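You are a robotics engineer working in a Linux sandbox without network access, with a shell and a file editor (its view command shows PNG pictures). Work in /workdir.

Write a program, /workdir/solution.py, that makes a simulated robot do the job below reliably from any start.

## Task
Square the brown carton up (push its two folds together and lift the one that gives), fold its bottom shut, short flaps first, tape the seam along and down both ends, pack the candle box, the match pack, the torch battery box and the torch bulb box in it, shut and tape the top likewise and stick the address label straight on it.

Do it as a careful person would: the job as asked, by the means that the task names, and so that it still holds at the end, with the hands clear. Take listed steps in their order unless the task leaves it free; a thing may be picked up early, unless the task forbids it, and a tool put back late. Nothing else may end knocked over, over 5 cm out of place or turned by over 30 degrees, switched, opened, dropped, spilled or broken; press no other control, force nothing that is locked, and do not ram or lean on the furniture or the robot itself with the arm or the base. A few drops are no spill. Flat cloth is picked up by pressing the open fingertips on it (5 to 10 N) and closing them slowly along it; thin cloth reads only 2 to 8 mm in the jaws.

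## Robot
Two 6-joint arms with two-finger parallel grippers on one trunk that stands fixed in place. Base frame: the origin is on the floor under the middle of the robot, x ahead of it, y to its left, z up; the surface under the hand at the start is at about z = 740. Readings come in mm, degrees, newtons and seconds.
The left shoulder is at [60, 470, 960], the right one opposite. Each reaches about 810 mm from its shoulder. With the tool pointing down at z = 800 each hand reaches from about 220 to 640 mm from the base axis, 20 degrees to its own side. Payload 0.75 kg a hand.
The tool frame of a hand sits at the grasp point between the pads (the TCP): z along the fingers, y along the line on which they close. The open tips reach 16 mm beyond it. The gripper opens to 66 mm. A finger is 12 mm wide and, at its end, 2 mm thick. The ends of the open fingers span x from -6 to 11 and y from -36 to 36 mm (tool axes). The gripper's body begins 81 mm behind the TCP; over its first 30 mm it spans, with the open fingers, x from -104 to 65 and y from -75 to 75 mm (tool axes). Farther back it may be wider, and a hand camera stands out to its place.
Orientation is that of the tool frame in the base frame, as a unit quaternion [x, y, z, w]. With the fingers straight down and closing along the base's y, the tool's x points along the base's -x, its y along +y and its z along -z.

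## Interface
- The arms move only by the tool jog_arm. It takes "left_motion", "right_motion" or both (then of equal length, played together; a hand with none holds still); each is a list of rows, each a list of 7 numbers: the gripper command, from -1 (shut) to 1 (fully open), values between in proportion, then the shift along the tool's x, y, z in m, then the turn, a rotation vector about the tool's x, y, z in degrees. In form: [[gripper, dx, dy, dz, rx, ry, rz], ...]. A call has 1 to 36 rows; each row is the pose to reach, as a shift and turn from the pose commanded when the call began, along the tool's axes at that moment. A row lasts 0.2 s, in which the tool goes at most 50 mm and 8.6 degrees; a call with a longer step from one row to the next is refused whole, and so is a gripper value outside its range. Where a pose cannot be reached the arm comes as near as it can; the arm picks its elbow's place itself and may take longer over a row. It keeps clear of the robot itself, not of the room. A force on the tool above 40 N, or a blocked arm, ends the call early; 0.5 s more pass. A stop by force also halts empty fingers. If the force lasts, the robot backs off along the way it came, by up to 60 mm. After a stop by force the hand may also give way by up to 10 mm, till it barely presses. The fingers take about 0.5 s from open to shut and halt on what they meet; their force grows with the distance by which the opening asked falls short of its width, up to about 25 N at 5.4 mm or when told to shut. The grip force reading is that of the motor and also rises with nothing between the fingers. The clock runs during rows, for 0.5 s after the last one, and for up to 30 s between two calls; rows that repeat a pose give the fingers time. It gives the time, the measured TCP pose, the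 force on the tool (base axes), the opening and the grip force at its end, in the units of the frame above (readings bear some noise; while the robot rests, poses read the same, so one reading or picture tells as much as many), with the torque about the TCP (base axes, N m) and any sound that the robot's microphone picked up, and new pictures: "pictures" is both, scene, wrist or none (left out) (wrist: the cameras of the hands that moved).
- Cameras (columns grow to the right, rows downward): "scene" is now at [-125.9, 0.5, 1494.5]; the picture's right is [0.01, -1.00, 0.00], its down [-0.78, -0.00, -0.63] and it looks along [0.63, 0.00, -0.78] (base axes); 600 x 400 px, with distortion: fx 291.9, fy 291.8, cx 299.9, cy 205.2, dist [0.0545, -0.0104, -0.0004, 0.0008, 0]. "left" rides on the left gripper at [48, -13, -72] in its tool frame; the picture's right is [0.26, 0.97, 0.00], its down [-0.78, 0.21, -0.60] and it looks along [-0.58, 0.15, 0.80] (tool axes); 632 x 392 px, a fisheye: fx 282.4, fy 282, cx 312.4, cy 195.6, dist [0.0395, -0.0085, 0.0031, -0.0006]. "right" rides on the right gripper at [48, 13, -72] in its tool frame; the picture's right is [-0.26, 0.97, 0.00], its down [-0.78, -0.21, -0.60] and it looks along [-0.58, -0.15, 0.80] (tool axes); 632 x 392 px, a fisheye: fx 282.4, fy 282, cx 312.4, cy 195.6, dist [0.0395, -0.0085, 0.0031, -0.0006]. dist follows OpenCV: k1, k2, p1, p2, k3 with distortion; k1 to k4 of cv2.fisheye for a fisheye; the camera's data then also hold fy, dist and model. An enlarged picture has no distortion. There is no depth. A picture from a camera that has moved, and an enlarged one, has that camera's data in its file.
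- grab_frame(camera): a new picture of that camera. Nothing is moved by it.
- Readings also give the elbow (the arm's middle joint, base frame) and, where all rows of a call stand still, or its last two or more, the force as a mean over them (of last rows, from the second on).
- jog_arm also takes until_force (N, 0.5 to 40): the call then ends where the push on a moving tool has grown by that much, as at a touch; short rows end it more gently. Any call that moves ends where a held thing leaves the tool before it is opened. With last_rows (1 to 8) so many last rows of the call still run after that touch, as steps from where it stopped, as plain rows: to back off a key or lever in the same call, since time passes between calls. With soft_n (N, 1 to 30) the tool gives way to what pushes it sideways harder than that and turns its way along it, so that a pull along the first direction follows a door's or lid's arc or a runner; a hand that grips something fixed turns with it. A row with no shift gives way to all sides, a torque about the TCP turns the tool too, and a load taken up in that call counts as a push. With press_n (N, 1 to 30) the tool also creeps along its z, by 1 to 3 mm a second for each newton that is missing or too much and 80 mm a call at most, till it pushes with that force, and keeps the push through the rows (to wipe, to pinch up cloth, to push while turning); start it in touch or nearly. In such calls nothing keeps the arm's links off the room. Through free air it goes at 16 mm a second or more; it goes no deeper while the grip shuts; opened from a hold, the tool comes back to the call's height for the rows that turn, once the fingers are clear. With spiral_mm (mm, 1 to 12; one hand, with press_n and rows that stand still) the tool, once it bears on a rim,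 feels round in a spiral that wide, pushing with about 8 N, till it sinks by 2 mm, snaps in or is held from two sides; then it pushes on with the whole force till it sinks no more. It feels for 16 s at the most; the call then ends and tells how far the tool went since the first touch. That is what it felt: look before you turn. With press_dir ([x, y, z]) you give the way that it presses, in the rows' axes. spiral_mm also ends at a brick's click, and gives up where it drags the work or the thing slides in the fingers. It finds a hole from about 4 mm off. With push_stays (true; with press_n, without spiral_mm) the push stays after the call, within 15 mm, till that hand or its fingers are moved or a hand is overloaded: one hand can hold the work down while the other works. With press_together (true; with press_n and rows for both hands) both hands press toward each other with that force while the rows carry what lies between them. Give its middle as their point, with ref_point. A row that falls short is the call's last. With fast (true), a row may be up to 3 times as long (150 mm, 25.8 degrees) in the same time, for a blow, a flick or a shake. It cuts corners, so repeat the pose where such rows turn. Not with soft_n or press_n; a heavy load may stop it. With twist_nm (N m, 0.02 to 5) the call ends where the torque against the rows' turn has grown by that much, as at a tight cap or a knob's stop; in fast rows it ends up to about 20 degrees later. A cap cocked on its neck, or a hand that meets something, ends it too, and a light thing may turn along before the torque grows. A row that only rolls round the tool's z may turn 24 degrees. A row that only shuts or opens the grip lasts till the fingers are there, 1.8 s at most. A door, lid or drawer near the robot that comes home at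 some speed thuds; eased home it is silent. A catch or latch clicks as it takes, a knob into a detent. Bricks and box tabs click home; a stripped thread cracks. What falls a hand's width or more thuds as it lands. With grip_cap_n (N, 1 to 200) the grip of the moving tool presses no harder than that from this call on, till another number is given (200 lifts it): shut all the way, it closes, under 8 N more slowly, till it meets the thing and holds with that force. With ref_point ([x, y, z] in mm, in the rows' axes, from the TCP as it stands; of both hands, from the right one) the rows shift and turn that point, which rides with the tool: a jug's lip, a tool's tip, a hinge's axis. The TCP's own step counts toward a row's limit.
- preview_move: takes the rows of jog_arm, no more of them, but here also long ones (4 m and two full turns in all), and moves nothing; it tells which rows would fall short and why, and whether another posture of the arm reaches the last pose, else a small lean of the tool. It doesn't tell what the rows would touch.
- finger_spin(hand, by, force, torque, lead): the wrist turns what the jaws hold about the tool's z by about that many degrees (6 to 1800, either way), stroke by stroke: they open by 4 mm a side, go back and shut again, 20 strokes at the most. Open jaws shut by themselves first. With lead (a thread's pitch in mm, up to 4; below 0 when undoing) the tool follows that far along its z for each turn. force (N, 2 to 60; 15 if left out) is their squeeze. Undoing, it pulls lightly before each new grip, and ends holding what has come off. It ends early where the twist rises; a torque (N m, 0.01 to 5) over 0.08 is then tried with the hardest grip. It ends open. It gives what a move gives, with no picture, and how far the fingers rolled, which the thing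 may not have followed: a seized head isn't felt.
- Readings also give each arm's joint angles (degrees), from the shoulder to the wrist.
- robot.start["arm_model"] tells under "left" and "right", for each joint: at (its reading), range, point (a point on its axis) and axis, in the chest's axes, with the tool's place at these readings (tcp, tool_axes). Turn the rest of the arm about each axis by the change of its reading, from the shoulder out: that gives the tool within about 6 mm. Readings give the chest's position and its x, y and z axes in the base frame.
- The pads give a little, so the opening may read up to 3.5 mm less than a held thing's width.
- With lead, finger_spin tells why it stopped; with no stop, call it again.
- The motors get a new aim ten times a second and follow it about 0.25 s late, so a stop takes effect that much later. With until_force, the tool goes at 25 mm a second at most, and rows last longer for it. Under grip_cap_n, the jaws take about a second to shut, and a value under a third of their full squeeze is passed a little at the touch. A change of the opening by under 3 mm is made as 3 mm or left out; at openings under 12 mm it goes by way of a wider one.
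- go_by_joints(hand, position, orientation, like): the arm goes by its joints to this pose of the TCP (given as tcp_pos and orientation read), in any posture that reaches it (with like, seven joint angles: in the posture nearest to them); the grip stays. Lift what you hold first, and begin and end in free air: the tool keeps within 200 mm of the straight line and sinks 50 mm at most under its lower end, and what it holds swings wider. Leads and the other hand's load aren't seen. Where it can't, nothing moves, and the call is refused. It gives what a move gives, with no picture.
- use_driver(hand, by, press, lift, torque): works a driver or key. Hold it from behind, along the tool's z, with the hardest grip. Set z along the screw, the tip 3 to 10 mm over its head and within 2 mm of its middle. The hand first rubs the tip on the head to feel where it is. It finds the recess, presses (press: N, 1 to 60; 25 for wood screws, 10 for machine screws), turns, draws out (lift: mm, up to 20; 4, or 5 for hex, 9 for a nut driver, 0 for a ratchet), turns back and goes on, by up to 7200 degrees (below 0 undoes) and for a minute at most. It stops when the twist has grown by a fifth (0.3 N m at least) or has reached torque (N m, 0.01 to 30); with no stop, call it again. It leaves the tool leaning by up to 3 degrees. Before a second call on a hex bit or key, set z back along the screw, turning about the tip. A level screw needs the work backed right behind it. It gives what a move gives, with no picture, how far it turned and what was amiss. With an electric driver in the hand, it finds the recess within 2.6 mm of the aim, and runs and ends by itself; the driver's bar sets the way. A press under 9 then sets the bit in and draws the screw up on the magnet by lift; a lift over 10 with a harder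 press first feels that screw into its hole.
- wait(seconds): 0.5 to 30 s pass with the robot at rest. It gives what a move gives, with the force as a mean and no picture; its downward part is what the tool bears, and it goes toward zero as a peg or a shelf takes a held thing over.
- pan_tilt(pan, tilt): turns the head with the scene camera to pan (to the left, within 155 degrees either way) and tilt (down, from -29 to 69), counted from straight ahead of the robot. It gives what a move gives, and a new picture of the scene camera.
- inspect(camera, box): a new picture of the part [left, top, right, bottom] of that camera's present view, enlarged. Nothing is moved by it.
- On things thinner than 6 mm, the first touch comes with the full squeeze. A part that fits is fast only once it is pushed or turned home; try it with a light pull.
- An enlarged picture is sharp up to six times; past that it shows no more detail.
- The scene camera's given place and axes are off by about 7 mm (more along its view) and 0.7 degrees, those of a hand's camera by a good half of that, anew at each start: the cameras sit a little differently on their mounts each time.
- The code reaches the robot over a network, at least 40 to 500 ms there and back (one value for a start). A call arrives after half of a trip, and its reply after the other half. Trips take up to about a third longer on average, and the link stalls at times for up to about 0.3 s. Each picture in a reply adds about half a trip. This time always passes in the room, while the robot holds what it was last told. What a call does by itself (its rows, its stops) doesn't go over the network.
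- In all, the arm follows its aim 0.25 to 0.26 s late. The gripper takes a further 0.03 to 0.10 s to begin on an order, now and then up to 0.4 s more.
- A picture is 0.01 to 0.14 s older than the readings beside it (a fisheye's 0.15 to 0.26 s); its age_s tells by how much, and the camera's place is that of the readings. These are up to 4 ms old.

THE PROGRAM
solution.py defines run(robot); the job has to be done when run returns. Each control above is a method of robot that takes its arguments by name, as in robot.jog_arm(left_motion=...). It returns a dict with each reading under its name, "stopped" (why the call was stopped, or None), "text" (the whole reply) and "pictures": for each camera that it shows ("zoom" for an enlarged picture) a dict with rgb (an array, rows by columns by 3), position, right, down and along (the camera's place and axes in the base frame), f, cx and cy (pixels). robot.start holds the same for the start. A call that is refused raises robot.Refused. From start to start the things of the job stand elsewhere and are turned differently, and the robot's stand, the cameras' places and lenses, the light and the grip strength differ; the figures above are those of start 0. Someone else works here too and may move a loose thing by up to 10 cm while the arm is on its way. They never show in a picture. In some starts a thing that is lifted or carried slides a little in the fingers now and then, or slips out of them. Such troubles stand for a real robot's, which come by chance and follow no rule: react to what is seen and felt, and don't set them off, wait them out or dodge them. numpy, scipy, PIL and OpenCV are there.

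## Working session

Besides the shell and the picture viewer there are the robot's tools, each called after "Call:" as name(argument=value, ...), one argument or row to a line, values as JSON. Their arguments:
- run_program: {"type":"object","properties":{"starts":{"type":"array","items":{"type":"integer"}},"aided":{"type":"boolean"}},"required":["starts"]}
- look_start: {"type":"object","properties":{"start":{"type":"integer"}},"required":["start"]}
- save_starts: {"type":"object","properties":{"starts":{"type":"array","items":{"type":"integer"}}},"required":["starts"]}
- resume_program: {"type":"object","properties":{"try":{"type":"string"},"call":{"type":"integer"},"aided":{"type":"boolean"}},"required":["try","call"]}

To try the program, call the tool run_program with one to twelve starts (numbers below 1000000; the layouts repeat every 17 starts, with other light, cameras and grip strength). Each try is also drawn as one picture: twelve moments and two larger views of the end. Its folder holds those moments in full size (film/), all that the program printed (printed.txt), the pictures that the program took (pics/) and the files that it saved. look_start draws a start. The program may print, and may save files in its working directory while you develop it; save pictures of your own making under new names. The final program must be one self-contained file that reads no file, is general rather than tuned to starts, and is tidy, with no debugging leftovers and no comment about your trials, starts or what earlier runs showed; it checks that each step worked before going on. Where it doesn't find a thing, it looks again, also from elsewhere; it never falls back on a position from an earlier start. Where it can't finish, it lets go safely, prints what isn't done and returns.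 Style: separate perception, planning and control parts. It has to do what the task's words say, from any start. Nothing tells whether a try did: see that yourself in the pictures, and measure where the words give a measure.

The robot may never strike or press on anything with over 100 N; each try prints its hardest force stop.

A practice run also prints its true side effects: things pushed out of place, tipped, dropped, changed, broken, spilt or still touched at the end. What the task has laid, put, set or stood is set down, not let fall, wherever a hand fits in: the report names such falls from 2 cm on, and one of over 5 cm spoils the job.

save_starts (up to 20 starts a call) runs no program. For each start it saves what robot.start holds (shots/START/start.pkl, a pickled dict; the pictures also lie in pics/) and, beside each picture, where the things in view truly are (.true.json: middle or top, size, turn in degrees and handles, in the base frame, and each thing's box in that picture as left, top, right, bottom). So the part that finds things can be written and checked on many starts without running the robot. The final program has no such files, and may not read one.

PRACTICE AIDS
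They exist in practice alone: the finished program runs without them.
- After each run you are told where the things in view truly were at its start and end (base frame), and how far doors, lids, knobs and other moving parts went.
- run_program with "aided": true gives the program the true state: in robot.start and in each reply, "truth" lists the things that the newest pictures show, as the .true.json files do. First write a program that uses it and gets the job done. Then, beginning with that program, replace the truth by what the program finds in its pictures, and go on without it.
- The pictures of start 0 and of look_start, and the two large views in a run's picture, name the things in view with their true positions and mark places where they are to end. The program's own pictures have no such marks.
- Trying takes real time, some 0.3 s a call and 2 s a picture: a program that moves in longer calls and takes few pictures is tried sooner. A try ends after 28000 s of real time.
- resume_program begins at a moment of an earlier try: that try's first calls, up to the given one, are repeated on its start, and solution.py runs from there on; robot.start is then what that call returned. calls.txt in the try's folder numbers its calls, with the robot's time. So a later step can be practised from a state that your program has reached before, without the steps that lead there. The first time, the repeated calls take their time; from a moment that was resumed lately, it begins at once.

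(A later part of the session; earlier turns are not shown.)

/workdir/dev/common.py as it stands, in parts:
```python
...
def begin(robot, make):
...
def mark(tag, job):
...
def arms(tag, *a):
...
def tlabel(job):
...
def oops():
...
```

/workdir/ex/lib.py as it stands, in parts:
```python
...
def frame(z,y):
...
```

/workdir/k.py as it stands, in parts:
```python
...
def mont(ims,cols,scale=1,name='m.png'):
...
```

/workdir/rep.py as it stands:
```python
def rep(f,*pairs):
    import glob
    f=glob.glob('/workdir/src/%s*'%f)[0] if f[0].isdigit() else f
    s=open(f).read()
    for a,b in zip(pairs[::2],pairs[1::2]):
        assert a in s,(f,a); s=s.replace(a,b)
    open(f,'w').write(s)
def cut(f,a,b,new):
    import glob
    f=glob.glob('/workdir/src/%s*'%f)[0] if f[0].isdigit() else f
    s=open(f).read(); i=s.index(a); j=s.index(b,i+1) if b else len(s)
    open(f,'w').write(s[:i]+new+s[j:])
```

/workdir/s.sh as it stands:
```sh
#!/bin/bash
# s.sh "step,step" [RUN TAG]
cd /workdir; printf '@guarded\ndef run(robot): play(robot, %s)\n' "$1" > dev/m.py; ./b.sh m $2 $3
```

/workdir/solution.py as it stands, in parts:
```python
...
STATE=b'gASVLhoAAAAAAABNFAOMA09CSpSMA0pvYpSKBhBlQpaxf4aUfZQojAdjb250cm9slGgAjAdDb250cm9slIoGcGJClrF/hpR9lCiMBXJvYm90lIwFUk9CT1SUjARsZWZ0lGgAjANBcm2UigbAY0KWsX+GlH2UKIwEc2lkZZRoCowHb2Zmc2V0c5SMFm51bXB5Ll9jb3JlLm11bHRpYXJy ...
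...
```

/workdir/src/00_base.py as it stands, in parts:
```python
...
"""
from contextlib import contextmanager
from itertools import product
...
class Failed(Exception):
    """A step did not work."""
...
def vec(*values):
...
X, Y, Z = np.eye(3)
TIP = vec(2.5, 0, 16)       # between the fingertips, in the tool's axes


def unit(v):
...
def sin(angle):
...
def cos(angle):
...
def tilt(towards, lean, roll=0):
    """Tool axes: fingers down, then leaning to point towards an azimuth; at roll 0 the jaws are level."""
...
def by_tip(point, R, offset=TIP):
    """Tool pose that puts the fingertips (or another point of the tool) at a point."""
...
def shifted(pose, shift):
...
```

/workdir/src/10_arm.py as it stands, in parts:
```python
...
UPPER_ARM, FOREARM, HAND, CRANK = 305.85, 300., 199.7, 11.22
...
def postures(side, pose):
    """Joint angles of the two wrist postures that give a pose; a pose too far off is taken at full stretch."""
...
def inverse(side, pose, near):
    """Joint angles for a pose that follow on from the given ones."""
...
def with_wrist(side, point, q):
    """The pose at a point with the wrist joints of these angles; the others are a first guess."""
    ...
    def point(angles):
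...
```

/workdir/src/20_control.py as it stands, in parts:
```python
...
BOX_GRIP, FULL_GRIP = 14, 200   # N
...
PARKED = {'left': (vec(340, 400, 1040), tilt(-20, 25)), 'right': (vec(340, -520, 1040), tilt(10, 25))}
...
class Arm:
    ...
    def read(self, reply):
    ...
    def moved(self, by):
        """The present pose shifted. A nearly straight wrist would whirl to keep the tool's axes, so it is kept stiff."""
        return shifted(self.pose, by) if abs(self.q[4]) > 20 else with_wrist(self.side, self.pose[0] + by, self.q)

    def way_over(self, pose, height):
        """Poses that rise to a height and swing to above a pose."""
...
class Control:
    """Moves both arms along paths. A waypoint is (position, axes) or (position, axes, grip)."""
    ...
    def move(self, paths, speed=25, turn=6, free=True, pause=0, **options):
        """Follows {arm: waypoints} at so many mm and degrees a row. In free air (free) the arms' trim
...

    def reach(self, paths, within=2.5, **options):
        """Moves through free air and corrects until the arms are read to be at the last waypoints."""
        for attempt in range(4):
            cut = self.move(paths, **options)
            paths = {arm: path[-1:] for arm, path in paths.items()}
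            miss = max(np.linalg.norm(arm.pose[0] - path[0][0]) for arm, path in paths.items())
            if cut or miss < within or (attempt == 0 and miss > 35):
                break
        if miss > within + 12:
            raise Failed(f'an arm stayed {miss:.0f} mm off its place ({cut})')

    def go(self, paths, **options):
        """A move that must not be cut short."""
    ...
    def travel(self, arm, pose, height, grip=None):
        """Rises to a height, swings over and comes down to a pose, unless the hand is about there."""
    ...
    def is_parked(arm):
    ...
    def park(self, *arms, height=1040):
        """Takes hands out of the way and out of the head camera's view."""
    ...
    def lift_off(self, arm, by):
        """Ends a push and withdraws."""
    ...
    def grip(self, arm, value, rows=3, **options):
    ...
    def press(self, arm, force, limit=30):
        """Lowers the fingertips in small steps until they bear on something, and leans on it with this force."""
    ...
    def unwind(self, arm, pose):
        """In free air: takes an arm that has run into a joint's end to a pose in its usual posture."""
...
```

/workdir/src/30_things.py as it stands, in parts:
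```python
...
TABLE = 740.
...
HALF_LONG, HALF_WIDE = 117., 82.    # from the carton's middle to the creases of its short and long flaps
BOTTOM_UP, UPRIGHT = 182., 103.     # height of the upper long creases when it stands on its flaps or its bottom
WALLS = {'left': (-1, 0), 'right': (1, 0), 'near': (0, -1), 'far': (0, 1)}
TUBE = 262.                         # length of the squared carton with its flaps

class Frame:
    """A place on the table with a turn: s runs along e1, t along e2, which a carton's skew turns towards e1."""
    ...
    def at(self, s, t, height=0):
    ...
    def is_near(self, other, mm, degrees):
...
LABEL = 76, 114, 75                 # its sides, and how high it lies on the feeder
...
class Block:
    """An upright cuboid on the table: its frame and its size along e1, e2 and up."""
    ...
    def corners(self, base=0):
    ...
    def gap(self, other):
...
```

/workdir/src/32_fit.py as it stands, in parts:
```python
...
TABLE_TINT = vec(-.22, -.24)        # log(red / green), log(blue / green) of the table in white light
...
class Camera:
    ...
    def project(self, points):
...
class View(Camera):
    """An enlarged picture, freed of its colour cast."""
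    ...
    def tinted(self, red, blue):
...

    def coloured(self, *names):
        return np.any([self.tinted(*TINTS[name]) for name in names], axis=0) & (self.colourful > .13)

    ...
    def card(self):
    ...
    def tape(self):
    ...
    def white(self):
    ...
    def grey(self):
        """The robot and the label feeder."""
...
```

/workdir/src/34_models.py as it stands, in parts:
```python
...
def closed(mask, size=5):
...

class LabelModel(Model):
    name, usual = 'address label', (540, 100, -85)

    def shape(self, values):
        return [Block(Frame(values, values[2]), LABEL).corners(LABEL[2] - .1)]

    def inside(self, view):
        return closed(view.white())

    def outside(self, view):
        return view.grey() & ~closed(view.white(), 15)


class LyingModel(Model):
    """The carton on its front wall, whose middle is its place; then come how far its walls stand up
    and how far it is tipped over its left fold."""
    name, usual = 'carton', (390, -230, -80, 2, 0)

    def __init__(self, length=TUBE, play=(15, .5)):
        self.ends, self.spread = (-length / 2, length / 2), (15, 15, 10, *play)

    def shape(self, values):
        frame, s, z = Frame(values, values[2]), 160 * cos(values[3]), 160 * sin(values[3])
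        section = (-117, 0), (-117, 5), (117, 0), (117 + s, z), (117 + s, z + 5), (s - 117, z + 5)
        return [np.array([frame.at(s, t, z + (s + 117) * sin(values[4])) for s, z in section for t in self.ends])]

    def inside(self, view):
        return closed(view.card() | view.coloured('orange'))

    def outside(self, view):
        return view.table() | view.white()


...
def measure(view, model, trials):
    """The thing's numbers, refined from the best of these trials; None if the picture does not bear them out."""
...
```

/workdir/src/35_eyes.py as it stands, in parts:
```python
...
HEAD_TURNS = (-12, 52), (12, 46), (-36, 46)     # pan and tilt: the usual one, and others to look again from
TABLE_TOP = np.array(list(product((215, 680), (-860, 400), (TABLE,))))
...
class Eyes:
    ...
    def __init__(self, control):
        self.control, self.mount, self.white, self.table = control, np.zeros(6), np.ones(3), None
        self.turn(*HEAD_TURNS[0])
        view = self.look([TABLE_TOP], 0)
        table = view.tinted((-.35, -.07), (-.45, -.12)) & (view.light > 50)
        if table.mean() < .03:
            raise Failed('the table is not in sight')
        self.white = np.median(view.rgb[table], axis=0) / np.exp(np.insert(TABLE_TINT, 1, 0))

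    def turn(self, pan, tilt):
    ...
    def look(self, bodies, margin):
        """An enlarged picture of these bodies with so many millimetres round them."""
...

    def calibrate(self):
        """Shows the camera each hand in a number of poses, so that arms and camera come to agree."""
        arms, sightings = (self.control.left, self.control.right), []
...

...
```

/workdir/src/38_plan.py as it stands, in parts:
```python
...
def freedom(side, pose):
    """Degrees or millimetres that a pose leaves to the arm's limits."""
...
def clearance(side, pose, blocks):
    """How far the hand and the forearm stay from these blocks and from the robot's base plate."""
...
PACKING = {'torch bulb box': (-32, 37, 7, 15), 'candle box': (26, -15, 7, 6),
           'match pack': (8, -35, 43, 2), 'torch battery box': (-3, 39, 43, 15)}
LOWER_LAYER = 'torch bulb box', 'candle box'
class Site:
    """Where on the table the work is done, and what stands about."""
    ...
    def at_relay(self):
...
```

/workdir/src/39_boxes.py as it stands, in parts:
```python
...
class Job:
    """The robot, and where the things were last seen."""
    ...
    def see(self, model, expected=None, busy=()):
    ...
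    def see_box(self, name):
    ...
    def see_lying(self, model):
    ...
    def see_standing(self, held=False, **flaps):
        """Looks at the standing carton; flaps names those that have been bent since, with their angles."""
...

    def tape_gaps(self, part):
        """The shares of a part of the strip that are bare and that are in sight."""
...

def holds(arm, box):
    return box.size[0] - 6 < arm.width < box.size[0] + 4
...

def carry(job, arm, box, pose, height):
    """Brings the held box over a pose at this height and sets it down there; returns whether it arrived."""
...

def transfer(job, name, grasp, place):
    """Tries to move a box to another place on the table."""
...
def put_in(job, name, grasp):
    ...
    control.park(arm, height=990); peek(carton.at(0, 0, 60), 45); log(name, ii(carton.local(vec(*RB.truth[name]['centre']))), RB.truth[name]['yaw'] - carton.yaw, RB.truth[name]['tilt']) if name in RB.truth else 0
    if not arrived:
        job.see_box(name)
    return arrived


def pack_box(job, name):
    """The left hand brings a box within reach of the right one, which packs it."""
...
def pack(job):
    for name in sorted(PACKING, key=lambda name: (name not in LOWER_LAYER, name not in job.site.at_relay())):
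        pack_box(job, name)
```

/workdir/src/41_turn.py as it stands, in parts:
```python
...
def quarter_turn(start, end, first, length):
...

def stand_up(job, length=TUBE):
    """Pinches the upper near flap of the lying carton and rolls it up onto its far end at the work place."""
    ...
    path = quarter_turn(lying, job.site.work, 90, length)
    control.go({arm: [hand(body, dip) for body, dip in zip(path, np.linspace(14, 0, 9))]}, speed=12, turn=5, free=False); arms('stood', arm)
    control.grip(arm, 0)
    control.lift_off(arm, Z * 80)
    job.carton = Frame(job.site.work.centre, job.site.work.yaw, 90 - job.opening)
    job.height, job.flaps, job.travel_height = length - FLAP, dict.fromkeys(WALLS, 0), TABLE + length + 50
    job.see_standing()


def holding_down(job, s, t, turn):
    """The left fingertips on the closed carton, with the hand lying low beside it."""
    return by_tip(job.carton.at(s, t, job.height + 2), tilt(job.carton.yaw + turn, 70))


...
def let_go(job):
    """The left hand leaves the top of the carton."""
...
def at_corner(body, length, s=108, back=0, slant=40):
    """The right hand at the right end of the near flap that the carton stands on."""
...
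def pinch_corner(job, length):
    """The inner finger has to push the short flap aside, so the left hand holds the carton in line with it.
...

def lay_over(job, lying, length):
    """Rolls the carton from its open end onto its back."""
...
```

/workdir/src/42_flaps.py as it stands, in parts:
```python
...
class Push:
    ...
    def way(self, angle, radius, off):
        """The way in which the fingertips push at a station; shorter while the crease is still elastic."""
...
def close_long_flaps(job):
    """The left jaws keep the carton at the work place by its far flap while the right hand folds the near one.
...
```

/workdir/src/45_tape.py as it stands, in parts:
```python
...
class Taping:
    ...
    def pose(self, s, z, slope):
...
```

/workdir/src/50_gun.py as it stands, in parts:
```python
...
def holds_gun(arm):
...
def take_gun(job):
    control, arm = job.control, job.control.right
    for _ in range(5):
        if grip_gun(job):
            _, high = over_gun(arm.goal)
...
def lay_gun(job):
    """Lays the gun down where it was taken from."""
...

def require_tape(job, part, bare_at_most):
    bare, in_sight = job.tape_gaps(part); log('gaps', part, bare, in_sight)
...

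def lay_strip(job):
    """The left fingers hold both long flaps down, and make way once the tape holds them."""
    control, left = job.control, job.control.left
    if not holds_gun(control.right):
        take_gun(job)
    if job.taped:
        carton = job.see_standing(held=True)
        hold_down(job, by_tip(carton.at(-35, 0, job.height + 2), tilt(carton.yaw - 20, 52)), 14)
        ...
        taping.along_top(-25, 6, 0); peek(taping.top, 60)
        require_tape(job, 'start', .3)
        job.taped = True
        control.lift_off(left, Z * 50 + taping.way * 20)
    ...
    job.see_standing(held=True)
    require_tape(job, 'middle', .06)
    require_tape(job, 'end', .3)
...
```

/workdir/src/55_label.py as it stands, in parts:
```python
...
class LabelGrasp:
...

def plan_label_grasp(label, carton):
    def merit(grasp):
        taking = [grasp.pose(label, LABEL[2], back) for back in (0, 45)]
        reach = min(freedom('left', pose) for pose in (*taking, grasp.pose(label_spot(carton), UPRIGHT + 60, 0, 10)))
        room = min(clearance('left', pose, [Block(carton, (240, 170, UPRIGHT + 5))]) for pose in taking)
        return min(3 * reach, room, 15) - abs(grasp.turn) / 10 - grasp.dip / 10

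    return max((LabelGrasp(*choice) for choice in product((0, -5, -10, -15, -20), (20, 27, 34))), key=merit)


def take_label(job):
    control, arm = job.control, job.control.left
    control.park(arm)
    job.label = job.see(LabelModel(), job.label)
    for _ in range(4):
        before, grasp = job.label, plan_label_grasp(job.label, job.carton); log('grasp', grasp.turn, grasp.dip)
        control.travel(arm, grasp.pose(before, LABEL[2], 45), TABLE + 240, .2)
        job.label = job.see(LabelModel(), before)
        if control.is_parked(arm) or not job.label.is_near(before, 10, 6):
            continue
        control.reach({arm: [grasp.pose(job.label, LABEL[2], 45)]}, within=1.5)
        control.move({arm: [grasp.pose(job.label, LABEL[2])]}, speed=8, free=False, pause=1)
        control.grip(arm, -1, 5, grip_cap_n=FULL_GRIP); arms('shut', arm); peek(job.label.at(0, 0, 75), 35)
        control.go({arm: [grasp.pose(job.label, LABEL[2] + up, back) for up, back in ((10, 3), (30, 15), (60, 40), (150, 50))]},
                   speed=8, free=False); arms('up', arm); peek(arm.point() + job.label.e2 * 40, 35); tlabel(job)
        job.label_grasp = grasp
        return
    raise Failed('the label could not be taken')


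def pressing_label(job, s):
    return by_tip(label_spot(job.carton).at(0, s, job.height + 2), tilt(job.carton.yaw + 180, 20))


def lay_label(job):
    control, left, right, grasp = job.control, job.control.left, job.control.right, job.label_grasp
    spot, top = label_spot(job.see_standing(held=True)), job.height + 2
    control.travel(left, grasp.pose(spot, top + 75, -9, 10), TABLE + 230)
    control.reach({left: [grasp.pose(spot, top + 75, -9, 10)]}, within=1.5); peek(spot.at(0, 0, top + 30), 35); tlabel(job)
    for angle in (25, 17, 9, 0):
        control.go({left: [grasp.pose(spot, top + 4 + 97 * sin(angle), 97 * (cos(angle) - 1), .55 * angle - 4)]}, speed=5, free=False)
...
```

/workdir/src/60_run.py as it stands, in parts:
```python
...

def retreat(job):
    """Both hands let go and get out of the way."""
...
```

View /workdir/m.png

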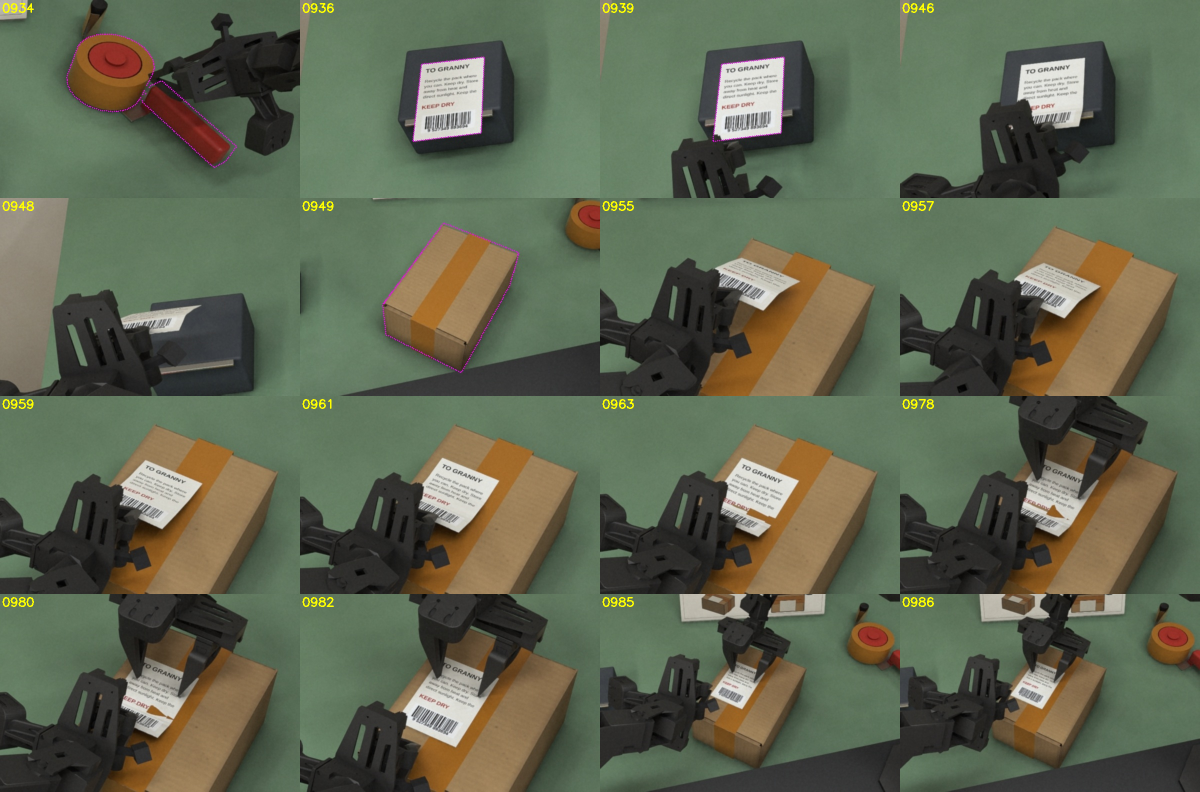

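```bash
cd /workdir
grep -nE "^   #[0-9]+ \[|^gaps|OOPS" runs/103_start11/log.txt | cut -c1-60 | head -14; ls runs/103_start11/pics | head -30 | tr '\n' ' '; ls runs/096*/s*.jpg | tail -4
```

```text
20:   #824 [] bbf=90; btf=90; bw=90; carton (413,-136,792) y
25:   #829 [] bbf=90; btf=90; bw=90; carton (413,-136,792) y
26:gaps start 0.36363636363636365 1.0
27:OOPS #832 the tape does not cover the start of its way < 
28:   #833 [oops] bbf=90; btf=90; bw=90; carton (413,-136,79
43:   #864 [] bbf=90; btf=90; bw=90; carton (413,-136,792) y
48:   #869 [] bbf=90; btf=90; bw=90; carton (413,-136,792) y
49:gaps start 0.2727272727272727 1.0
59:   #896 [] btf=90; carton (413,-136,792) y-42 t90; fbf=90
68:   #920 [] btf=90; carton (413,-136,792) y-42 t90; fbf=90
70:gaps middle 0.0 1.0
71:gaps end 0.0 1.0
79:   #946 [] btf=90; bw=90; carton (413,-136,792) y-42 t90;
81:   #948 [] btf=90; bw=90; carton (413,-136,792) y-42 t90;
1003_zoom.json 1003_zoom.png 1010_zoom.json 1010_zoom.png 1012_zoom.json 1012_zoom.png 1013_zoom.json 1013_zoom.png 1019_zoom.json 1019_zoom.png 1021_zoom.json 1021_zoom.png 1023_zoom.json 1023_zoom.png 1025_zoom.json 1025_zoom.png 1027_zoom.json 1027_zoom.png 1042_zoom.json 1042_zoom.png 1044_zoom.json 1044_zoom.png 1046_zoom.json 1046_zoom.png 1049_zoom.json 1049_zoom.png 1050_zoom.json 1050_zoom.png 848_zoom.json 848_zoom.png runs/096_start7/s0609.jpg
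runs/096_start7/s0610.jpg
runs/096_start7/s0611.jpg
runs/096_start7/s0615.jpg
```

```bash
cd /workdir && python3 - <<'E'
import cv2
exec(open('k.py').read())
r='runs/103_start11/'
mont([cv2.imread(f)[...,::-1] for f in (r+'s0829.jpg',r+'s0833.jpg',r+'s0869.jpg',r+'s0926.jpg','runs/096_start7/s0610.jpg','runs/096_start7/s0611.jpg')],3,0.75)
E
```

```text
(no output)
```

View /workdir/m.png

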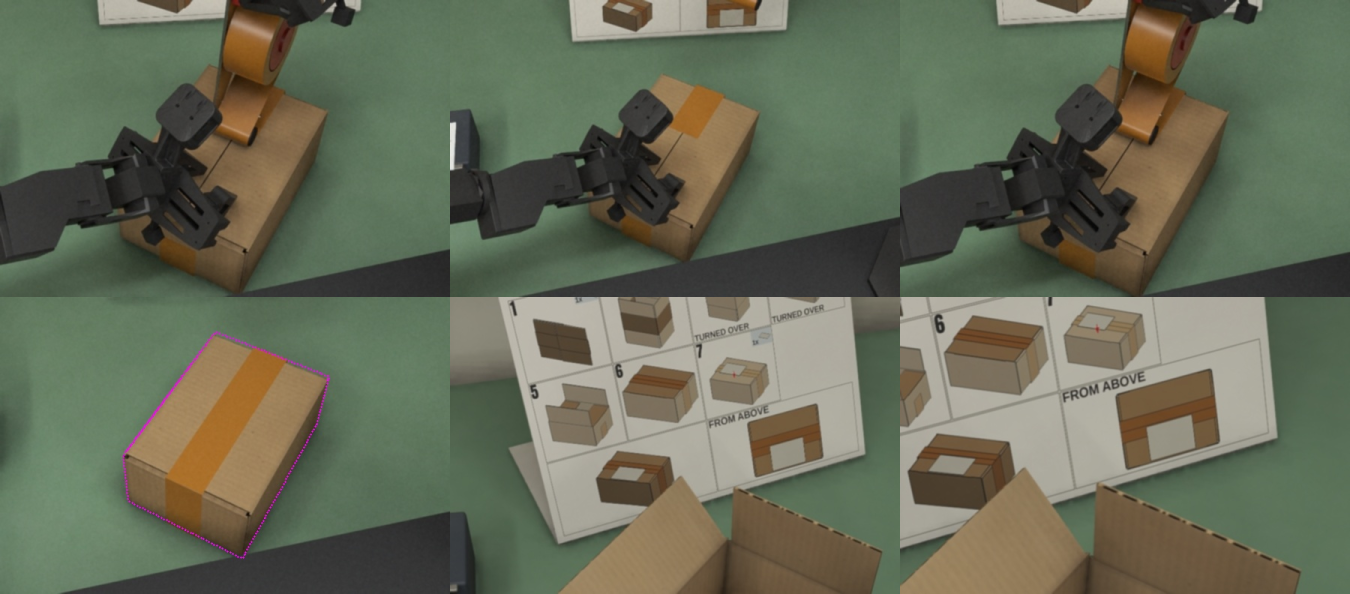

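```bash
cd /workdir && python3 - <<'E'
exec(open('st.py').read())
job=state('103_start11','take_label'); a=job.control.left; g=job.label_grasp
print(a.q)
spot,top=label_spot(job.carton),job.height+2
for p in (g.pose(job.label,75),g.pose(spot,top+75,-9,10),g.pose(spot,top+45,-9,10),g.pose(spot,top+4,0,-4),g.pose(spot,top+4,40,-4),g.pose(spot,top+54,70,-4),g.pose(spot,top+120,70,-4),g.pose(spot,top+195,70,-4)):
    print(p[0],postures('left',p)[0], p[0]-HAND*p[1][:,2])
S=pickle.load(open('sites.pkl','rb'))
for i,(table,T) in enumerate(S):
    L=T['address label']; F=Frame(L['centre'],L['yaw']); site=Site(np.float32(table),None); g=plan_label_grasp(F,site.work); spot=label_spot(site.work)
    tk=[g.pose(F,75,b) for b in (0,45)]
    print(i,F.centre[:2],F.yaw,g.turn,g.dip,'free %.0f'%min(freedom('left',p) for p in tk),'room %.0f'%min(clearance('left',p,[Block(site.work,(240,170,108))]) for p in tk),postures('left',tk[0])[0][3:],postures('left',g.pose(F,225,50))[0][3:],postures('left',g.pose(spot,180,-9,10))[0][3:],postures('left',g.pose(spot,109,40,-4))[0][3:])
E
```

```text
[  72.4    3.   128.   -80.9   57.8 -147. ]
[376.2 167.8 822.3] [  64.4   30.4  126.4 -106.2   53.8 -115.1] [198.7 180.1 912.9]
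[ 336.2 -142.2  925.7] [  74.4   42.5   79.  -108.9   32.6 -147.5] [194.8 -13.8 984.1]
[ 336.2 -142.2  895.7] [  74.4   45.8   79.2 -113.9   33.8 -141.5] [194.8 -13.8 954.1]
[ 330.7 -137.2  858.2] [  73.7   46.8   75.6  -84.5   26.7 -168.6] [204.  -22.1 961.1]
[ 301.1 -110.3  858.2] [  76.2   41.3   86.7  -93.9   28.7 -156.4] [174.4   4.8 961.1]
[278.9 -90.2 908.2] [  78.3   31.9   93.2  -87.3   30.3 -162.6] [ 152.2   25.  1011.1]
[278.9 -90.2 974.2] [ 78.3  25.6  89.7 -71.3  32.2 178.8] [ 152.2   25.  1077.1]
[ 278.9  -90.2 1049.2] [ 78.3  20.8  82.2 -55.5  37.7 159.6] [ 152.2   25.  1152.1]
0 [535.  50.] -90.0 0 20 free 13 room 26 [ -96.3   55.7 -137.3] [ -83.4   60.1 -155.1] [-125.9   38.4 -131.4] [-115.1   33.2 -136. ]
1 [517. 196.] -67.0 0 20 free 19 room 61 [ -85.    68.5 -129.3] [ -74.7   76.7 -148.2] [-125.9   38.4 -131.4] [-115.1   33.2 -136. ]
2 [573. 160.] -67.0 0 20 free 11 room 58 [ -83.1   67.5 -140.7] [ -74.7   75.3 -156.5] [-126.6   37.5 -131.2] [-115.9   32.3 -136. ]
3 [535.  50.] -90.0 0 20 free 13 room 26 [ -96.3   55.7 -137.3] [ -83.4   60.1 -155.1] [-125.9   38.4 -131.4] [-115.1   33.2 -136. ]
4 [535.   0.] -90.0 -10 20 free 11 room 15 [-101.9   48.6 -139.2] [ -86.4   51.9 -158.3] [-146.9   32.5 -117.4] [-139.3   26.5 -119.1]
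5 [506.  84.] -74.0 -5 20 free 13 room 26 [ -85.6   65.8 -138. ] [ -75.9   73.3 -155.2] [-135.8   35.2 -124.9] [-126.2   29.5 -128.4]
6 [612. 143.] -96.0 0 20 free 19 room 131 [-124.4   44.4 -121.3] [-103.8   40.7 -144.7] [-128.2   35.4 -130.8] [-117.5   30.4 -136. ]
7 [541.  89.] -95.0 0 20 free 19 room 65 [-110.6   51.4 -125.9] [ -92.8   51.9 -148. ] [-125.9   38.4 -131.4] [-115.1   33.2 -136. ]
8 [518.  92.] -68.0 0 34 free 12 room 18 [ -63.4   67.  -154.6] [ -57.2   80.5 -168.5] [ -92.    27.  -164.7] [ -72.8   25.2 -178.5]
9 [535.  50.] -90.0 0 20 free 13 room 26 [ -96.3   55.7 -137.3] [ -83.4   60.1 -155.1] [-125.9   38.4 -131.4] [-115.1   33.2 -136. ]
10 [558. 154.] -82.0 0 20 free 19 room 91 [-100.8   57.2 -128.4] [ -85.7   60.6 -149.1] [-125.9   38.4 -131.4] [-115.1   33.2 -136. ]
11 [440. 162.] -94.0 0 20 free 29 room 20 [-111.6   61.6 -109.1] [ -90.2   61.2 -138.2] [-125.9   38.4 -131.4] [-115.1   33.2 -136. ]
12 [504. 223.] -83.0 0 20 free 28 room 37 [-109.9   60.5 -112.5] [ -89.7   60.8 -139.8] [-125.9   38.4 -131.4] [-115.1   33.2 -136. ]
13 [485.  50.] -90.0 0 20 free 16 room 23 [ -94.4   59.7 -133.2] [ -81.6   64.9 -151.9] [-125.9   38.4 -131.4] [-115.1   33.2 -136. ]
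14 [585.  50.] -90.0 0 20 free 10 room 36 [ -96.6   51.6 -142.6] [ -83.9   55.7 -159.1] [-128.2   35.5 -130.8] [-117.4   30.5 -136. ]
15 [516. 227.] -83.0 0 20 free 27 room 49 [-111.6   59.5 -112.9] [ -91.2   59.3 -140. ] [-125.9   38.4 -131.4] [-115.1   33.2 -136. ]
16 [622.  75.] -72.0 -15 20 free 6 room 39 [ -93.6   50.7 -148. ] [ -80.7   56.  -165.1] [-159.2   30.3 -108.8] [-154.5   24.3 -107.8]
```

```bash
cd /workdir && python3 - <<'E'
from rep import *
rep('20','''        """The present pose shifted. A nearly straight wrist would whirl to keep the tool's axes, so it is kept stiff."""
        return shifted(self.pose, by) if abs(self.q[4]) > 20 else with_wrist(self.side, self.pose[0] + by, self.q)
''','''        """The present pose shifted. A wrist that would whirl or come to its end to keep the tool's axes is kept stiff."""
        pose = shifted(self.pose, by)
        q = inverse(self.side, pose, self.q)
        if abs(self.q[4]) > 20 and q[4] * self.q[4] > 0 and abs(q[[3, 5]]).max() < max(168, *abs(self.q[[3, 5]])):
            return pose
        return with_wrist(self.side, pose[0], self.q)
''','''    def reach(self, paths, within=2.5, **options):
        """Moves through free air and corrects until the arms are read to be at the last waypoints."""
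        for attempt in range(4):
''','''    def approach(self, paths, within=2.5, **options):
        """Moves through free air and corrects until the arms are at the last waypoints; returns whether they came near."""
        for round_ in range(4):
''','''            if cut or miss < within or (attempt == 0 and miss > 35):
                break
        if miss > within + 12:
            raise Failed(f'an arm stayed {miss:.0f} mm off its place ({cut})')
''','''            if cut or miss < within or (round_ == 0 and miss > 35):
                break
        return miss < within + 12

    def reach(self, paths, **options):
        if not self.approach(paths, **options):
            raise Failed('an arm did not get to its place')
''')
rep('35','''        self.turn(*HEAD_TURNS[0])
        view = self.look([TABLE_TOP], 0)
        table = view.tinted((-.35, -.07), (-.45, -.12)) & (view.light > 50)
        if table.mean() < .03:
            raise Failed('the table is not in sight')
        self.white = np.median(view.rgb[table], axis=0) / np.exp(np.insert(TABLE_TINT, 1, 0))
''','''        self.turn(*HEAD_TURNS[0])
        self.white = self.look([TABLE_TOP], 0).colour_of_light()
''','''    def calibrate(self):
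''','''    def look_by_hand(self, arm):
        """The middle of a hand camera's view, placed by where the hand truly is."""
        picture = dict(self.control.robot.inspect(camera=arm.side, box=[121, 50, 511, 310])['pictures']['zoom'])
        R = arm.pose[1] @ arm.reading[1].T
        picture['position'] = arm.pose[0] + R @ (picture['position'] - arm.reading[0])
        picture.update({axis: R @ picture[axis] for axis in ('right', 'down', 'along')})
        return View(picture, np.zeros(6), View(picture, np.zeros(6), np.ones(3)).colour_of_light())

    def calibrate(self):
''')
rep('32','''    def coloured(self, *names):
''','''    def colour_of_light(self):
        """For a picture that still has its colour cast: what the table tells of it."""
        table = self.tinted((-.35, -.07), (-.45, -.12)) & (self.light > 50)
        if table.mean() < .03:
            raise Failed('the table is not in sight')
        return np.median(self.rgb[table], axis=0) / np.exp(np.insert(TABLE_TINT, 1, 0))

    def coloured(self, *names):
''')
cut('34','class LabelModel(Model):','class LyingModel','''class LabelModel(Model):
    name, usual = 'address label', (540, 100, -85)

    def __init__(self, height=LABEL[2]):
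        self.height = height

    def shape(self, values):
        return [Block(Frame(values, values[2]), (*LABEL[:2], self.height)).corners(self.height - .1)]

    def inside(self, view):
        return closed(view.white())

    def outside(self, view):
        return (view.grey() if self.height == LABEL[2] else view.card() | view.tape() | view.table()) & ~closed(view.white(), 15)


class HeldLabelModel(LabelModel):
    """The label in the jaws. Its numbers are where they hold it, its yaw and how far it droops at its middle."""
    spread, least_outline = (6, 6, 10, 5), .5

    def shape(self, values):
        frame, bodies, (t, z) = Frame(values, values[2]), [], (0, self.height)
        for droop in values[3] + vec(-8, 0, 5):
            ahead, lower = t + 32.3 * cos(droop), z - 32.3 * sin(droop)
            bodies.append(np.array([frame.at(side * LABEL[0], *end) for side in (-.5, .5) for end in ((t, z), (ahead, lower))]))
            t, z = ahead, lower
        return bodies


''')
cut('39','    def tape_gaps(self, part):','def holds(arm, box):','''    def see_held_label(self, expected):
        """Looks how the label hangs from the left jaws, which should hold it at this frame's middle; None if it does not."""
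        model = HeldLabelModel(self.control.left.point()[2] - TABLE)
        values = vec(*expected.centre[:2], expected.yaw, 27)
        values = measure(self.eyes.look(model.shape(values), 45), model, [values + (0, 0, turn, 0) for turn in (0, -12, 12)])
        return None if values is None else Frame(values, values[2])

    def bare_share(self, side=None):
        """How much of the tape's way over the top, or down the wall of a side, is bare. A hand looks at the right wall."""
        top, carton = self.height + 2, self.carton
        ends = [carton.at(s, 0, top) for s in (108, -108)]
        if side:
            ends = [carton.at(WALLS[side][0] * HALF_LONG, 0, top - depth) for depth in (10, 42)]
        view = self.eyes.look_by_hand(self.control.right) if side == 'right' else self.eyes.look(ends, 40)
        bare, in_sight = tape_gaps(view, *ends, carton.e2); log('gaps', side, bare, in_sight); shot(view, ends)
        return bare


''')
cut('39','def carry(job, arm, box, pose, height):','def transfer(','''def lower(control, arm, pose, height):
    """Takes a hand down from a height to a pose; returns whether nothing was in its way."""
    if not control.approach({arm: [shifted(pose, Z * min(60, height - pose[0][2]))]}, within=1.5, speed=15):
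        return False
    control.move({arm: [shifted(pose, Z * 15)]}, speed=10, free=False)
    control.move({arm: [pose]}, speed=5, free=False, pause=1); arms('set', arm)
    return arm.pose[0][2] < pose[0][2] + 14


def carry(job, arm, box, pose, height, else_back=True):
    """Brings the held box over a pose at this height and sets it down there; returns whether it arrived."""
    control, start = job.control, arm.goal
    cut = control.move({arm: arm.way_over(pose, height)}, speed=22)
    arrived = not cut and holds(arm, box) and lower(control, arm, pose, height) and holds(arm, box)
    if else_back and not arrived and holds(arm, box):
        carry(job, arm, box, start, height, False)
        return False
    control.grip(arm, min(1, (box.size[0] + 7) / 33 - 1))
    control.move({arm: [shifted(arm.goal, Z * 45)]}, speed=10, free=False)
    return arrived


''')
rep('39','''    if not arrived:
        job.see_box(name)
    return arrived
''','''    return arrived or Block(carton, (2 * HALF_LONG, 2 * HALF_WIDE, UPRIGHT)).gap(job.see_box(name)) < -15
''','''    for name in sorted(PACKING, key=lambda name: (name not in LOWER_LAYER, name not in job.site.at_relay())):
        pack_box(job, name)''','''    for name in sorted(PACKING, key=lambda name: (name not in LOWER_LAYER, name not in job.site.at_relay())):
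        if name in job.site.boxes:
            pack_box(job, name)''')
cut('50','def require_tape(job','def lay_strip','')
rep('50','''        require_tape(job, 'start', .3)
''','','''    control, left = job.control, job.control.left
    if not holds_gun(control.right):
''','''    control, left = job.control, job.control.left
    if not job.taped and not left.push:
        raise Failed('the long flaps have come open')
    if not holds_gun(control.right):
''')
cut('50','''    require_tape(job, 'middle', .06)''',None,'''    bare = job.bare_share()
    job.taped = bare < .9
    if bare > .06 or job.bare_share('left') > .3:
        raise Failed('the tape has gaps')


def check_right_wall(job):
    control, arm, R = job.control, job.control.right, tilt(job.carton.yaw + 170, 20)
    pose = by_tip(job.carton.at(HALF_LONG, 0, job.height - 25), R, HAND_CAMERA + 220 * HAND_CAMERA_AXIS)
    control.travel(arm, pose, TABLE + job.height + 120, 1)
    bare = job.bare_share('right')
    control.park(arm)
    if bare > .3:
        raise Failed('the tape does not go down the right wall')


def shut_and_tape(job):
    if not job.taped:
        close_long_flaps(job); mark('close_long_flaps' + ('' if job.site.boxes else '2'), job)
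    try:
        attempt(job, lay_strip, withdraw=False)
    finally:
        lay_gun(job)
    check_right_wall(job)
''')
rep('00',"""TIP = vec(2.5, 0, 16)       # between the fingertips, in the tool's axes
""","""TIP = vec(2.5, 0, 16)       # between the fingertips, in the tool's axes
HAND_CAMERA, HAND_CAMERA_AXIS = vec(48, 13, -72), vec(-.58, -.15, .8)       # of the right hand
""")
rep('41','def stand_up(job, length=TUBE):','def stand_up(job):','''    control, arm = job.control, job.control.right

    def hand(body''','''    control, arm, length = job.control, job.control.right, job.length
    if job.height:
        return

    def hand(body''','''    control.go({arm: [hand(body, dip) for body, dip in zip(path, np.linspace(14, 0, 9))]}, speed=12, turn=5, free=False); arms('stood', arm)
    control.grip(arm, 0)
    control.lift_off(arm, Z * 80)
''','''    control.move({arm: [hand(body, dip) for body, dip in zip(path, np.linspace(14, 0, 9))]}, speed=12, turn=5, free=False); arms('stood', arm)
    control.grip(arm, 0)
    control.lift_off(arm, arm.pose[1][:, 2] * -80)
''','''TABLE + length + 50
    job.see_standing()
''','''TABLE + length + 50
    try:
        job.see_standing()
    except Failed:
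        job.carton, job.height = before, None
        job.see_lying(LyingModel(length))
        raise Failed('the carton fell back')
''')
cut('41','def lay_over(job, lying, length):',None,'''def lay_over(job):
    """Rolls the carton from its open end onto its back, so that it can be stood on its taped end."""
    control, arm, length = job.control, job.control.right, job.height + 2
    pinch_corner(job, length)
    standing, lying = job.carton, Frame(job.site.work.centre + (10, -10, 0), -75)
    path = quarter_turn(standing, lying, 0, length)
    if control.move({arm: [at_corner(body, length) for body in path]}, speed=12, turn=5, free=False):
        retreat(control)
    else:
        control.grip(arm, .3)
        away = at_corner(path[-1], length, 121, 45, 20)
        control.move({arm: [away, shifted(away, Z * 60)]}, speed=15, turn=8)
    job.carton, job.opening = Frame(lying.at(-20, 0), lying.yaw), 90
    try:
        job.see_lying(LyingModel(length, (3, .5)))
    except Failed:
        job.carton = standing
        raise Failed('the carton fell back')
    job.height, job.length, job.taped = None, length, False
''')
cut('55','def plan_label_grasp',None,'''def plan_label_grasp(label, carton):
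    def merit(grasp):
        taking = [grasp.pose(label, LABEL[2], back) for back in (0, 45)]
        laying = [grasp.pose(label_spot(carton), UPRIGHT + up, 0, nose_up) for up, nose_up in ((75, 10), (6, -4))]
        reach = min(freedom('left', pose) for pose in taking + laying)
        room = min(clearance('left', pose, [Block(carton, (240, 170, UPRIGHT + 5))]) for pose in taking)
        return min(3 * reach, room, 15) - abs(grasp.turn) / 10 - grasp.dip / 10

    return max((LabelGrasp(*choice) for choice in product((5, 0, -5, -10, -15, -20), (20, 24, 28, 32))), key=merit)


def take_label(job):
    """Pinches the label and peels it off the feeder unless that has been moved; returns the grasp, or None."""
    control, arm = job.control, job.control.left
    control.park(arm)
    before = job.see(LabelModel(), job.label)
    grasp = plan_label_grasp(before, job.see_standing()); log('grasp', grasp.turn, grasp.dip)
    control.travel(arm, grasp.pose(before, LABEL[2], 45), TABLE + 240, .2)
    job.label = job.see(LabelModel(), before)
    if control.is_parked(arm) or not job.label.is_near(before, 10, 6):
        return None
    control.reach({arm: [grasp.pose(job.label, LABEL[2], 45)]}, within=1.5)
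    control.move({arm: [grasp.pose(job.label, LABEL[2])]}, speed=8, free=False, pause=1); arms('at', arm)
    control.grip(arm, -1, 5, grip_cap_n=FULL_GRIP); arms('shut', arm)
    control.move({arm: [grasp.pose(job.label, LABEL[2] + up, back) for up, back in ((10, 3), (30, 15), (60, 40), (150, 50))]},
                 speed=8, free=False); arms('up', arm)
    return grasp


def bring_label(job, grasp):
    """Carries the label over the carton; returns the spot to aim at so that it comes to lie straight, or None without it."""
    control, arm, spot = job.control, job.control.left, label_spot(job.carton)
    pose = grasp.pose(spot, job.height + 77, -9, 10)
    control.move({arm: arm.way_over(pose, TABLE + 230)})
    control.reach({arm: [pose]}, within=1.5)
    expected = Frame(spot.at(0, LABEL_HELD + 9), spot.yaw)
    held = job.see_held_label(expected); tlabel(job)
    if held is None:
        return None
    spot = label_spot(job.see_standing(held=True))
    if held.is_near(expected, 9, 2.5):
        return spot
    aim = Frame(spot.centre + expected.centre - held.centre, spot.yaw + expected.yaw - held.yaw); log('AIM', held.centre - expected.centre, held.yaw - expected.yaw)
    return Frame(aim.centre + LABEL_HELD * (spot.e2 - aim.e2), aim.yaw)


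def press_label(job, along, above):
    """The open right fingers come from so far above and press on both sides of the label."""
    control, arm = job.control, job.control.right
    pose = by_tip(label_spot(job.carton).at(0, along, job.height + 2), tilt(job.carton.yaw + 180, 20))
    control.travel(arm, shifted(pose, Z * 25), pose[0][2] + above, .5)
    control.reach({arm: [shifted(pose, Z * 12)]})
    control.press(arm, 10)


def lay_label(job, grasp, aim):
    """Lets the label down from its far end on. The right fingers hold it while the left ones draw out from under it."""
    control, left, right, top = job.control, job.control.left, job.control.right, job.height + 2
    control.reach({left: [grasp.pose(aim, top + 75, -9, 10)]}, within=1.5)
    control.move({left: [grasp.pose(aim, top + 5 + 97 * sin(angle), 97 * (cos(angle) - 1), .55 * angle - 4)
                         for angle in (25, 17, 9, 0)]}, speed=5, free=False); arms('lay', left)
    press_label(job, 22, 110)
    control.move({left: [(*shifted(left.goal, Z * 3), -.75)]}, free=False, pause=4)
    control.move({left: [shifted(left.goal, aim.e2 * -45)]}, free=False, speed=5); arms('out', left)
    let_go(job)
    for along in (0, -22, -44, 44):
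        control.lift_off(right, Z * 25)
        press_label(job, along, 25)
    control.lift_off(right, Z * 60)
    control.park(right)


def stick_label(job):
    for _ in range(4):
        grasp = take_label(job)
        aim = grasp and bring_label(job, grasp)
        if aim:
            return lay_label(job, grasp, aim)
    raise Failed('the label could not be taken')


def check_label(job):
    spot = label_spot(job.see_standing())
    label = job.see(LabelModel(job.height + 2), spot); tlabel(job)
    if not label.is_near(spot, 20, 5):
        raise Failed('the label does not lie straight on the top')
''')
cut('60','def retreat(job):',None,'''def retreat(control):
    """Both hands let go and get out of the way."""
    for arm in (control.left, control.right):
        if control.is_parked(arm):
            continue
        control.grip(arm, min(1, (arm.width + 20) / 33 - 1))
        control.move({arm: [arm.moved(Z * 60 - arm.pose[1][:, 2] * 30)]}, speed=12)
        control.move({arm: arm.way_over(PARKED[arm.side], 1060)}, speed=35, turn=8)
        if not control.is_parked(arm):
            control.unwind(arm, PARKED[arm.side])


def attempt(job, step, tries=3, withdraw=True):
    """Does a step; after a mishap the hands withdraw and it goes on from how the carton is then found."""
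    for left_over in reversed(range(tries)):
        try:
            return step(job)
        except (Failed, job.control.robot.Refused):
            oops()
            if not left_over:
                raise
        if withdraw:
            retreat(job.control)
        if withdraw and job.height:
            job.see_standing(**{side: min(job.flaps[side], SPRUNG_BACK) for side in ('near', 'far') if not job.taped})


PARTS = {'squaring the carton up': (clear_work_place, square_up, stand_up),
         'shutting and taping its bottom': (lock_tube, fold_short_flaps, shut_and_tape),
         'packing the boxes': (lay_over, stand_up, flare, pack),
         'shutting and taping its top': (fold_short_flaps, shut_and_tape),
         'sticking the label on': (stick_label, check_label)}


def run(robot):
    control, to_do = Control(robot), list(PARTS)
    try:
        job = Job(control)
        for part, steps in PARTS.items():
            for step in steps:
                attempt(job, step)
            to_do.remove(part)
        print('The carton is packed, taped and labelled.')
    except (Failed, robot.Refused) as trouble:
        print(f'Stopped because {trouble}. Not done: {"; ".join(to_do)}.')
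    with suppress(Failed, robot.Refused):
        retreat(control)
''')
rep('00','from contextlib import contextmanager','from contextlib import contextmanager, suppress')
rep('30','''TUBE = 262. ''','''SPRUNG_BACK = 32.                   # the angle of a long flap that has been shut and let go
TUBE = 262. ''')
E
cat >> dev/common.py <<'E'

def shot(view, pts):
    im = np.uint8(np.clip(view.rgb * 118, 0, 255))
    for p in view.project(np.array(pts)): cv2.circle(im, tuple(np.int32(p)), 3, (255, 0, 255), -1)
    cv2.imwrite('s%04d.jpg' % RB.n, im[..., ::-1])
def play(robot, *steps):
    global THE_JOB
    THE_JOB = job = begin(robot, lambda r: Job(Control(r)))
    if STATE is None: mark('surveyed', job); log('work', job.site.work.centre, job.site.table.min(0), job.site.table.max(0))
    for step in steps:
        attempt(job, step); mark(step.__name__ + ('2' if job.length != TUBE and step.__name__ in ('fold_short_flaps', 'shut_and_tape', 'stand_up') else ''), job)
    log('ALL DONE')
E
cat > all.sh <<'E'
#!/bin/bash
cd /workdir; ./s.sh "*sum(PARTS.values(), ())"
E
cat b.sh; python3 - <<'E'
exec(open('st.py').read())
job=state('103_start11','take_label')
class R: n=1; truth={}
RB=R
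def log(*a): print(*a)
v=picof('103_start11',955,job); spot=label_spot(Frame((350,-196),-42)); e=Frame(spot.at(0,LABEL_HELD+9),spot.yaw)
m=HeldLabelModel(180); val=vec(*e.centre[:2],e.yaw,27); print(val)
for d in ((0,0,0,0),(5,0,8,0),(0,5,-8,0),(0,0,-15,0)): measure(v,m,[val+d+(0,0,t,0) for t in (0,-12,12)])
R.n=2; v=picof('103_start11',982,job); measure(v,LabelModel(105),[vec(*spot.centre[:2],spot.yaw)]); print(spot.centre)
mont([cv2.imread(f)[...,::-1] for f in ('s0001.jpg','s0002.jpg')],2,.8)
E
rm -f s000?.jpg
```

```text
#!/bin/bash
# b.sh NAME [CALL0 | RUN TAG]
cd /workdir; cat src/*.py dev/common.py > solution.py
if [ -n "$3" ]; then python3 - "$2" "$3" >> solution.py <<'P'
import sys,glob,base64,pickle
f=glob.glob('runs/%s*/state_%s.pkl'%(sys.argv[1],sys.argv[2]))[0]; d=open(f,'rb').read()
print('STATE=%r'%base64.b64encode(d)); print(f.split('/')[1],pickle.loads(d)[0],file=sys.stderr)
P
else echo "STATE=None; CALL0=${2:-0}" >> solution.py; fi
cat dev/$1.py >> solution.py; python3 -m py_compile solution.py
[ 345.7 -154.4 -132.    27. ]
   #1 see address label (338,-145,-134,25) q0.99 0.02 | None
   #1 see address label (338,-146,-134,25) q0.99 0.02 | None
   #1 see address label (338,-145,-134,25) q1.00 0.02 | None
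   #1 see address label (338,-145,-134,25) q1.00 0.02 | None
   #2 see address label (368,-172,-131) q1.00 0.01 | None
[ 368.7 -175.2  740. ]
```

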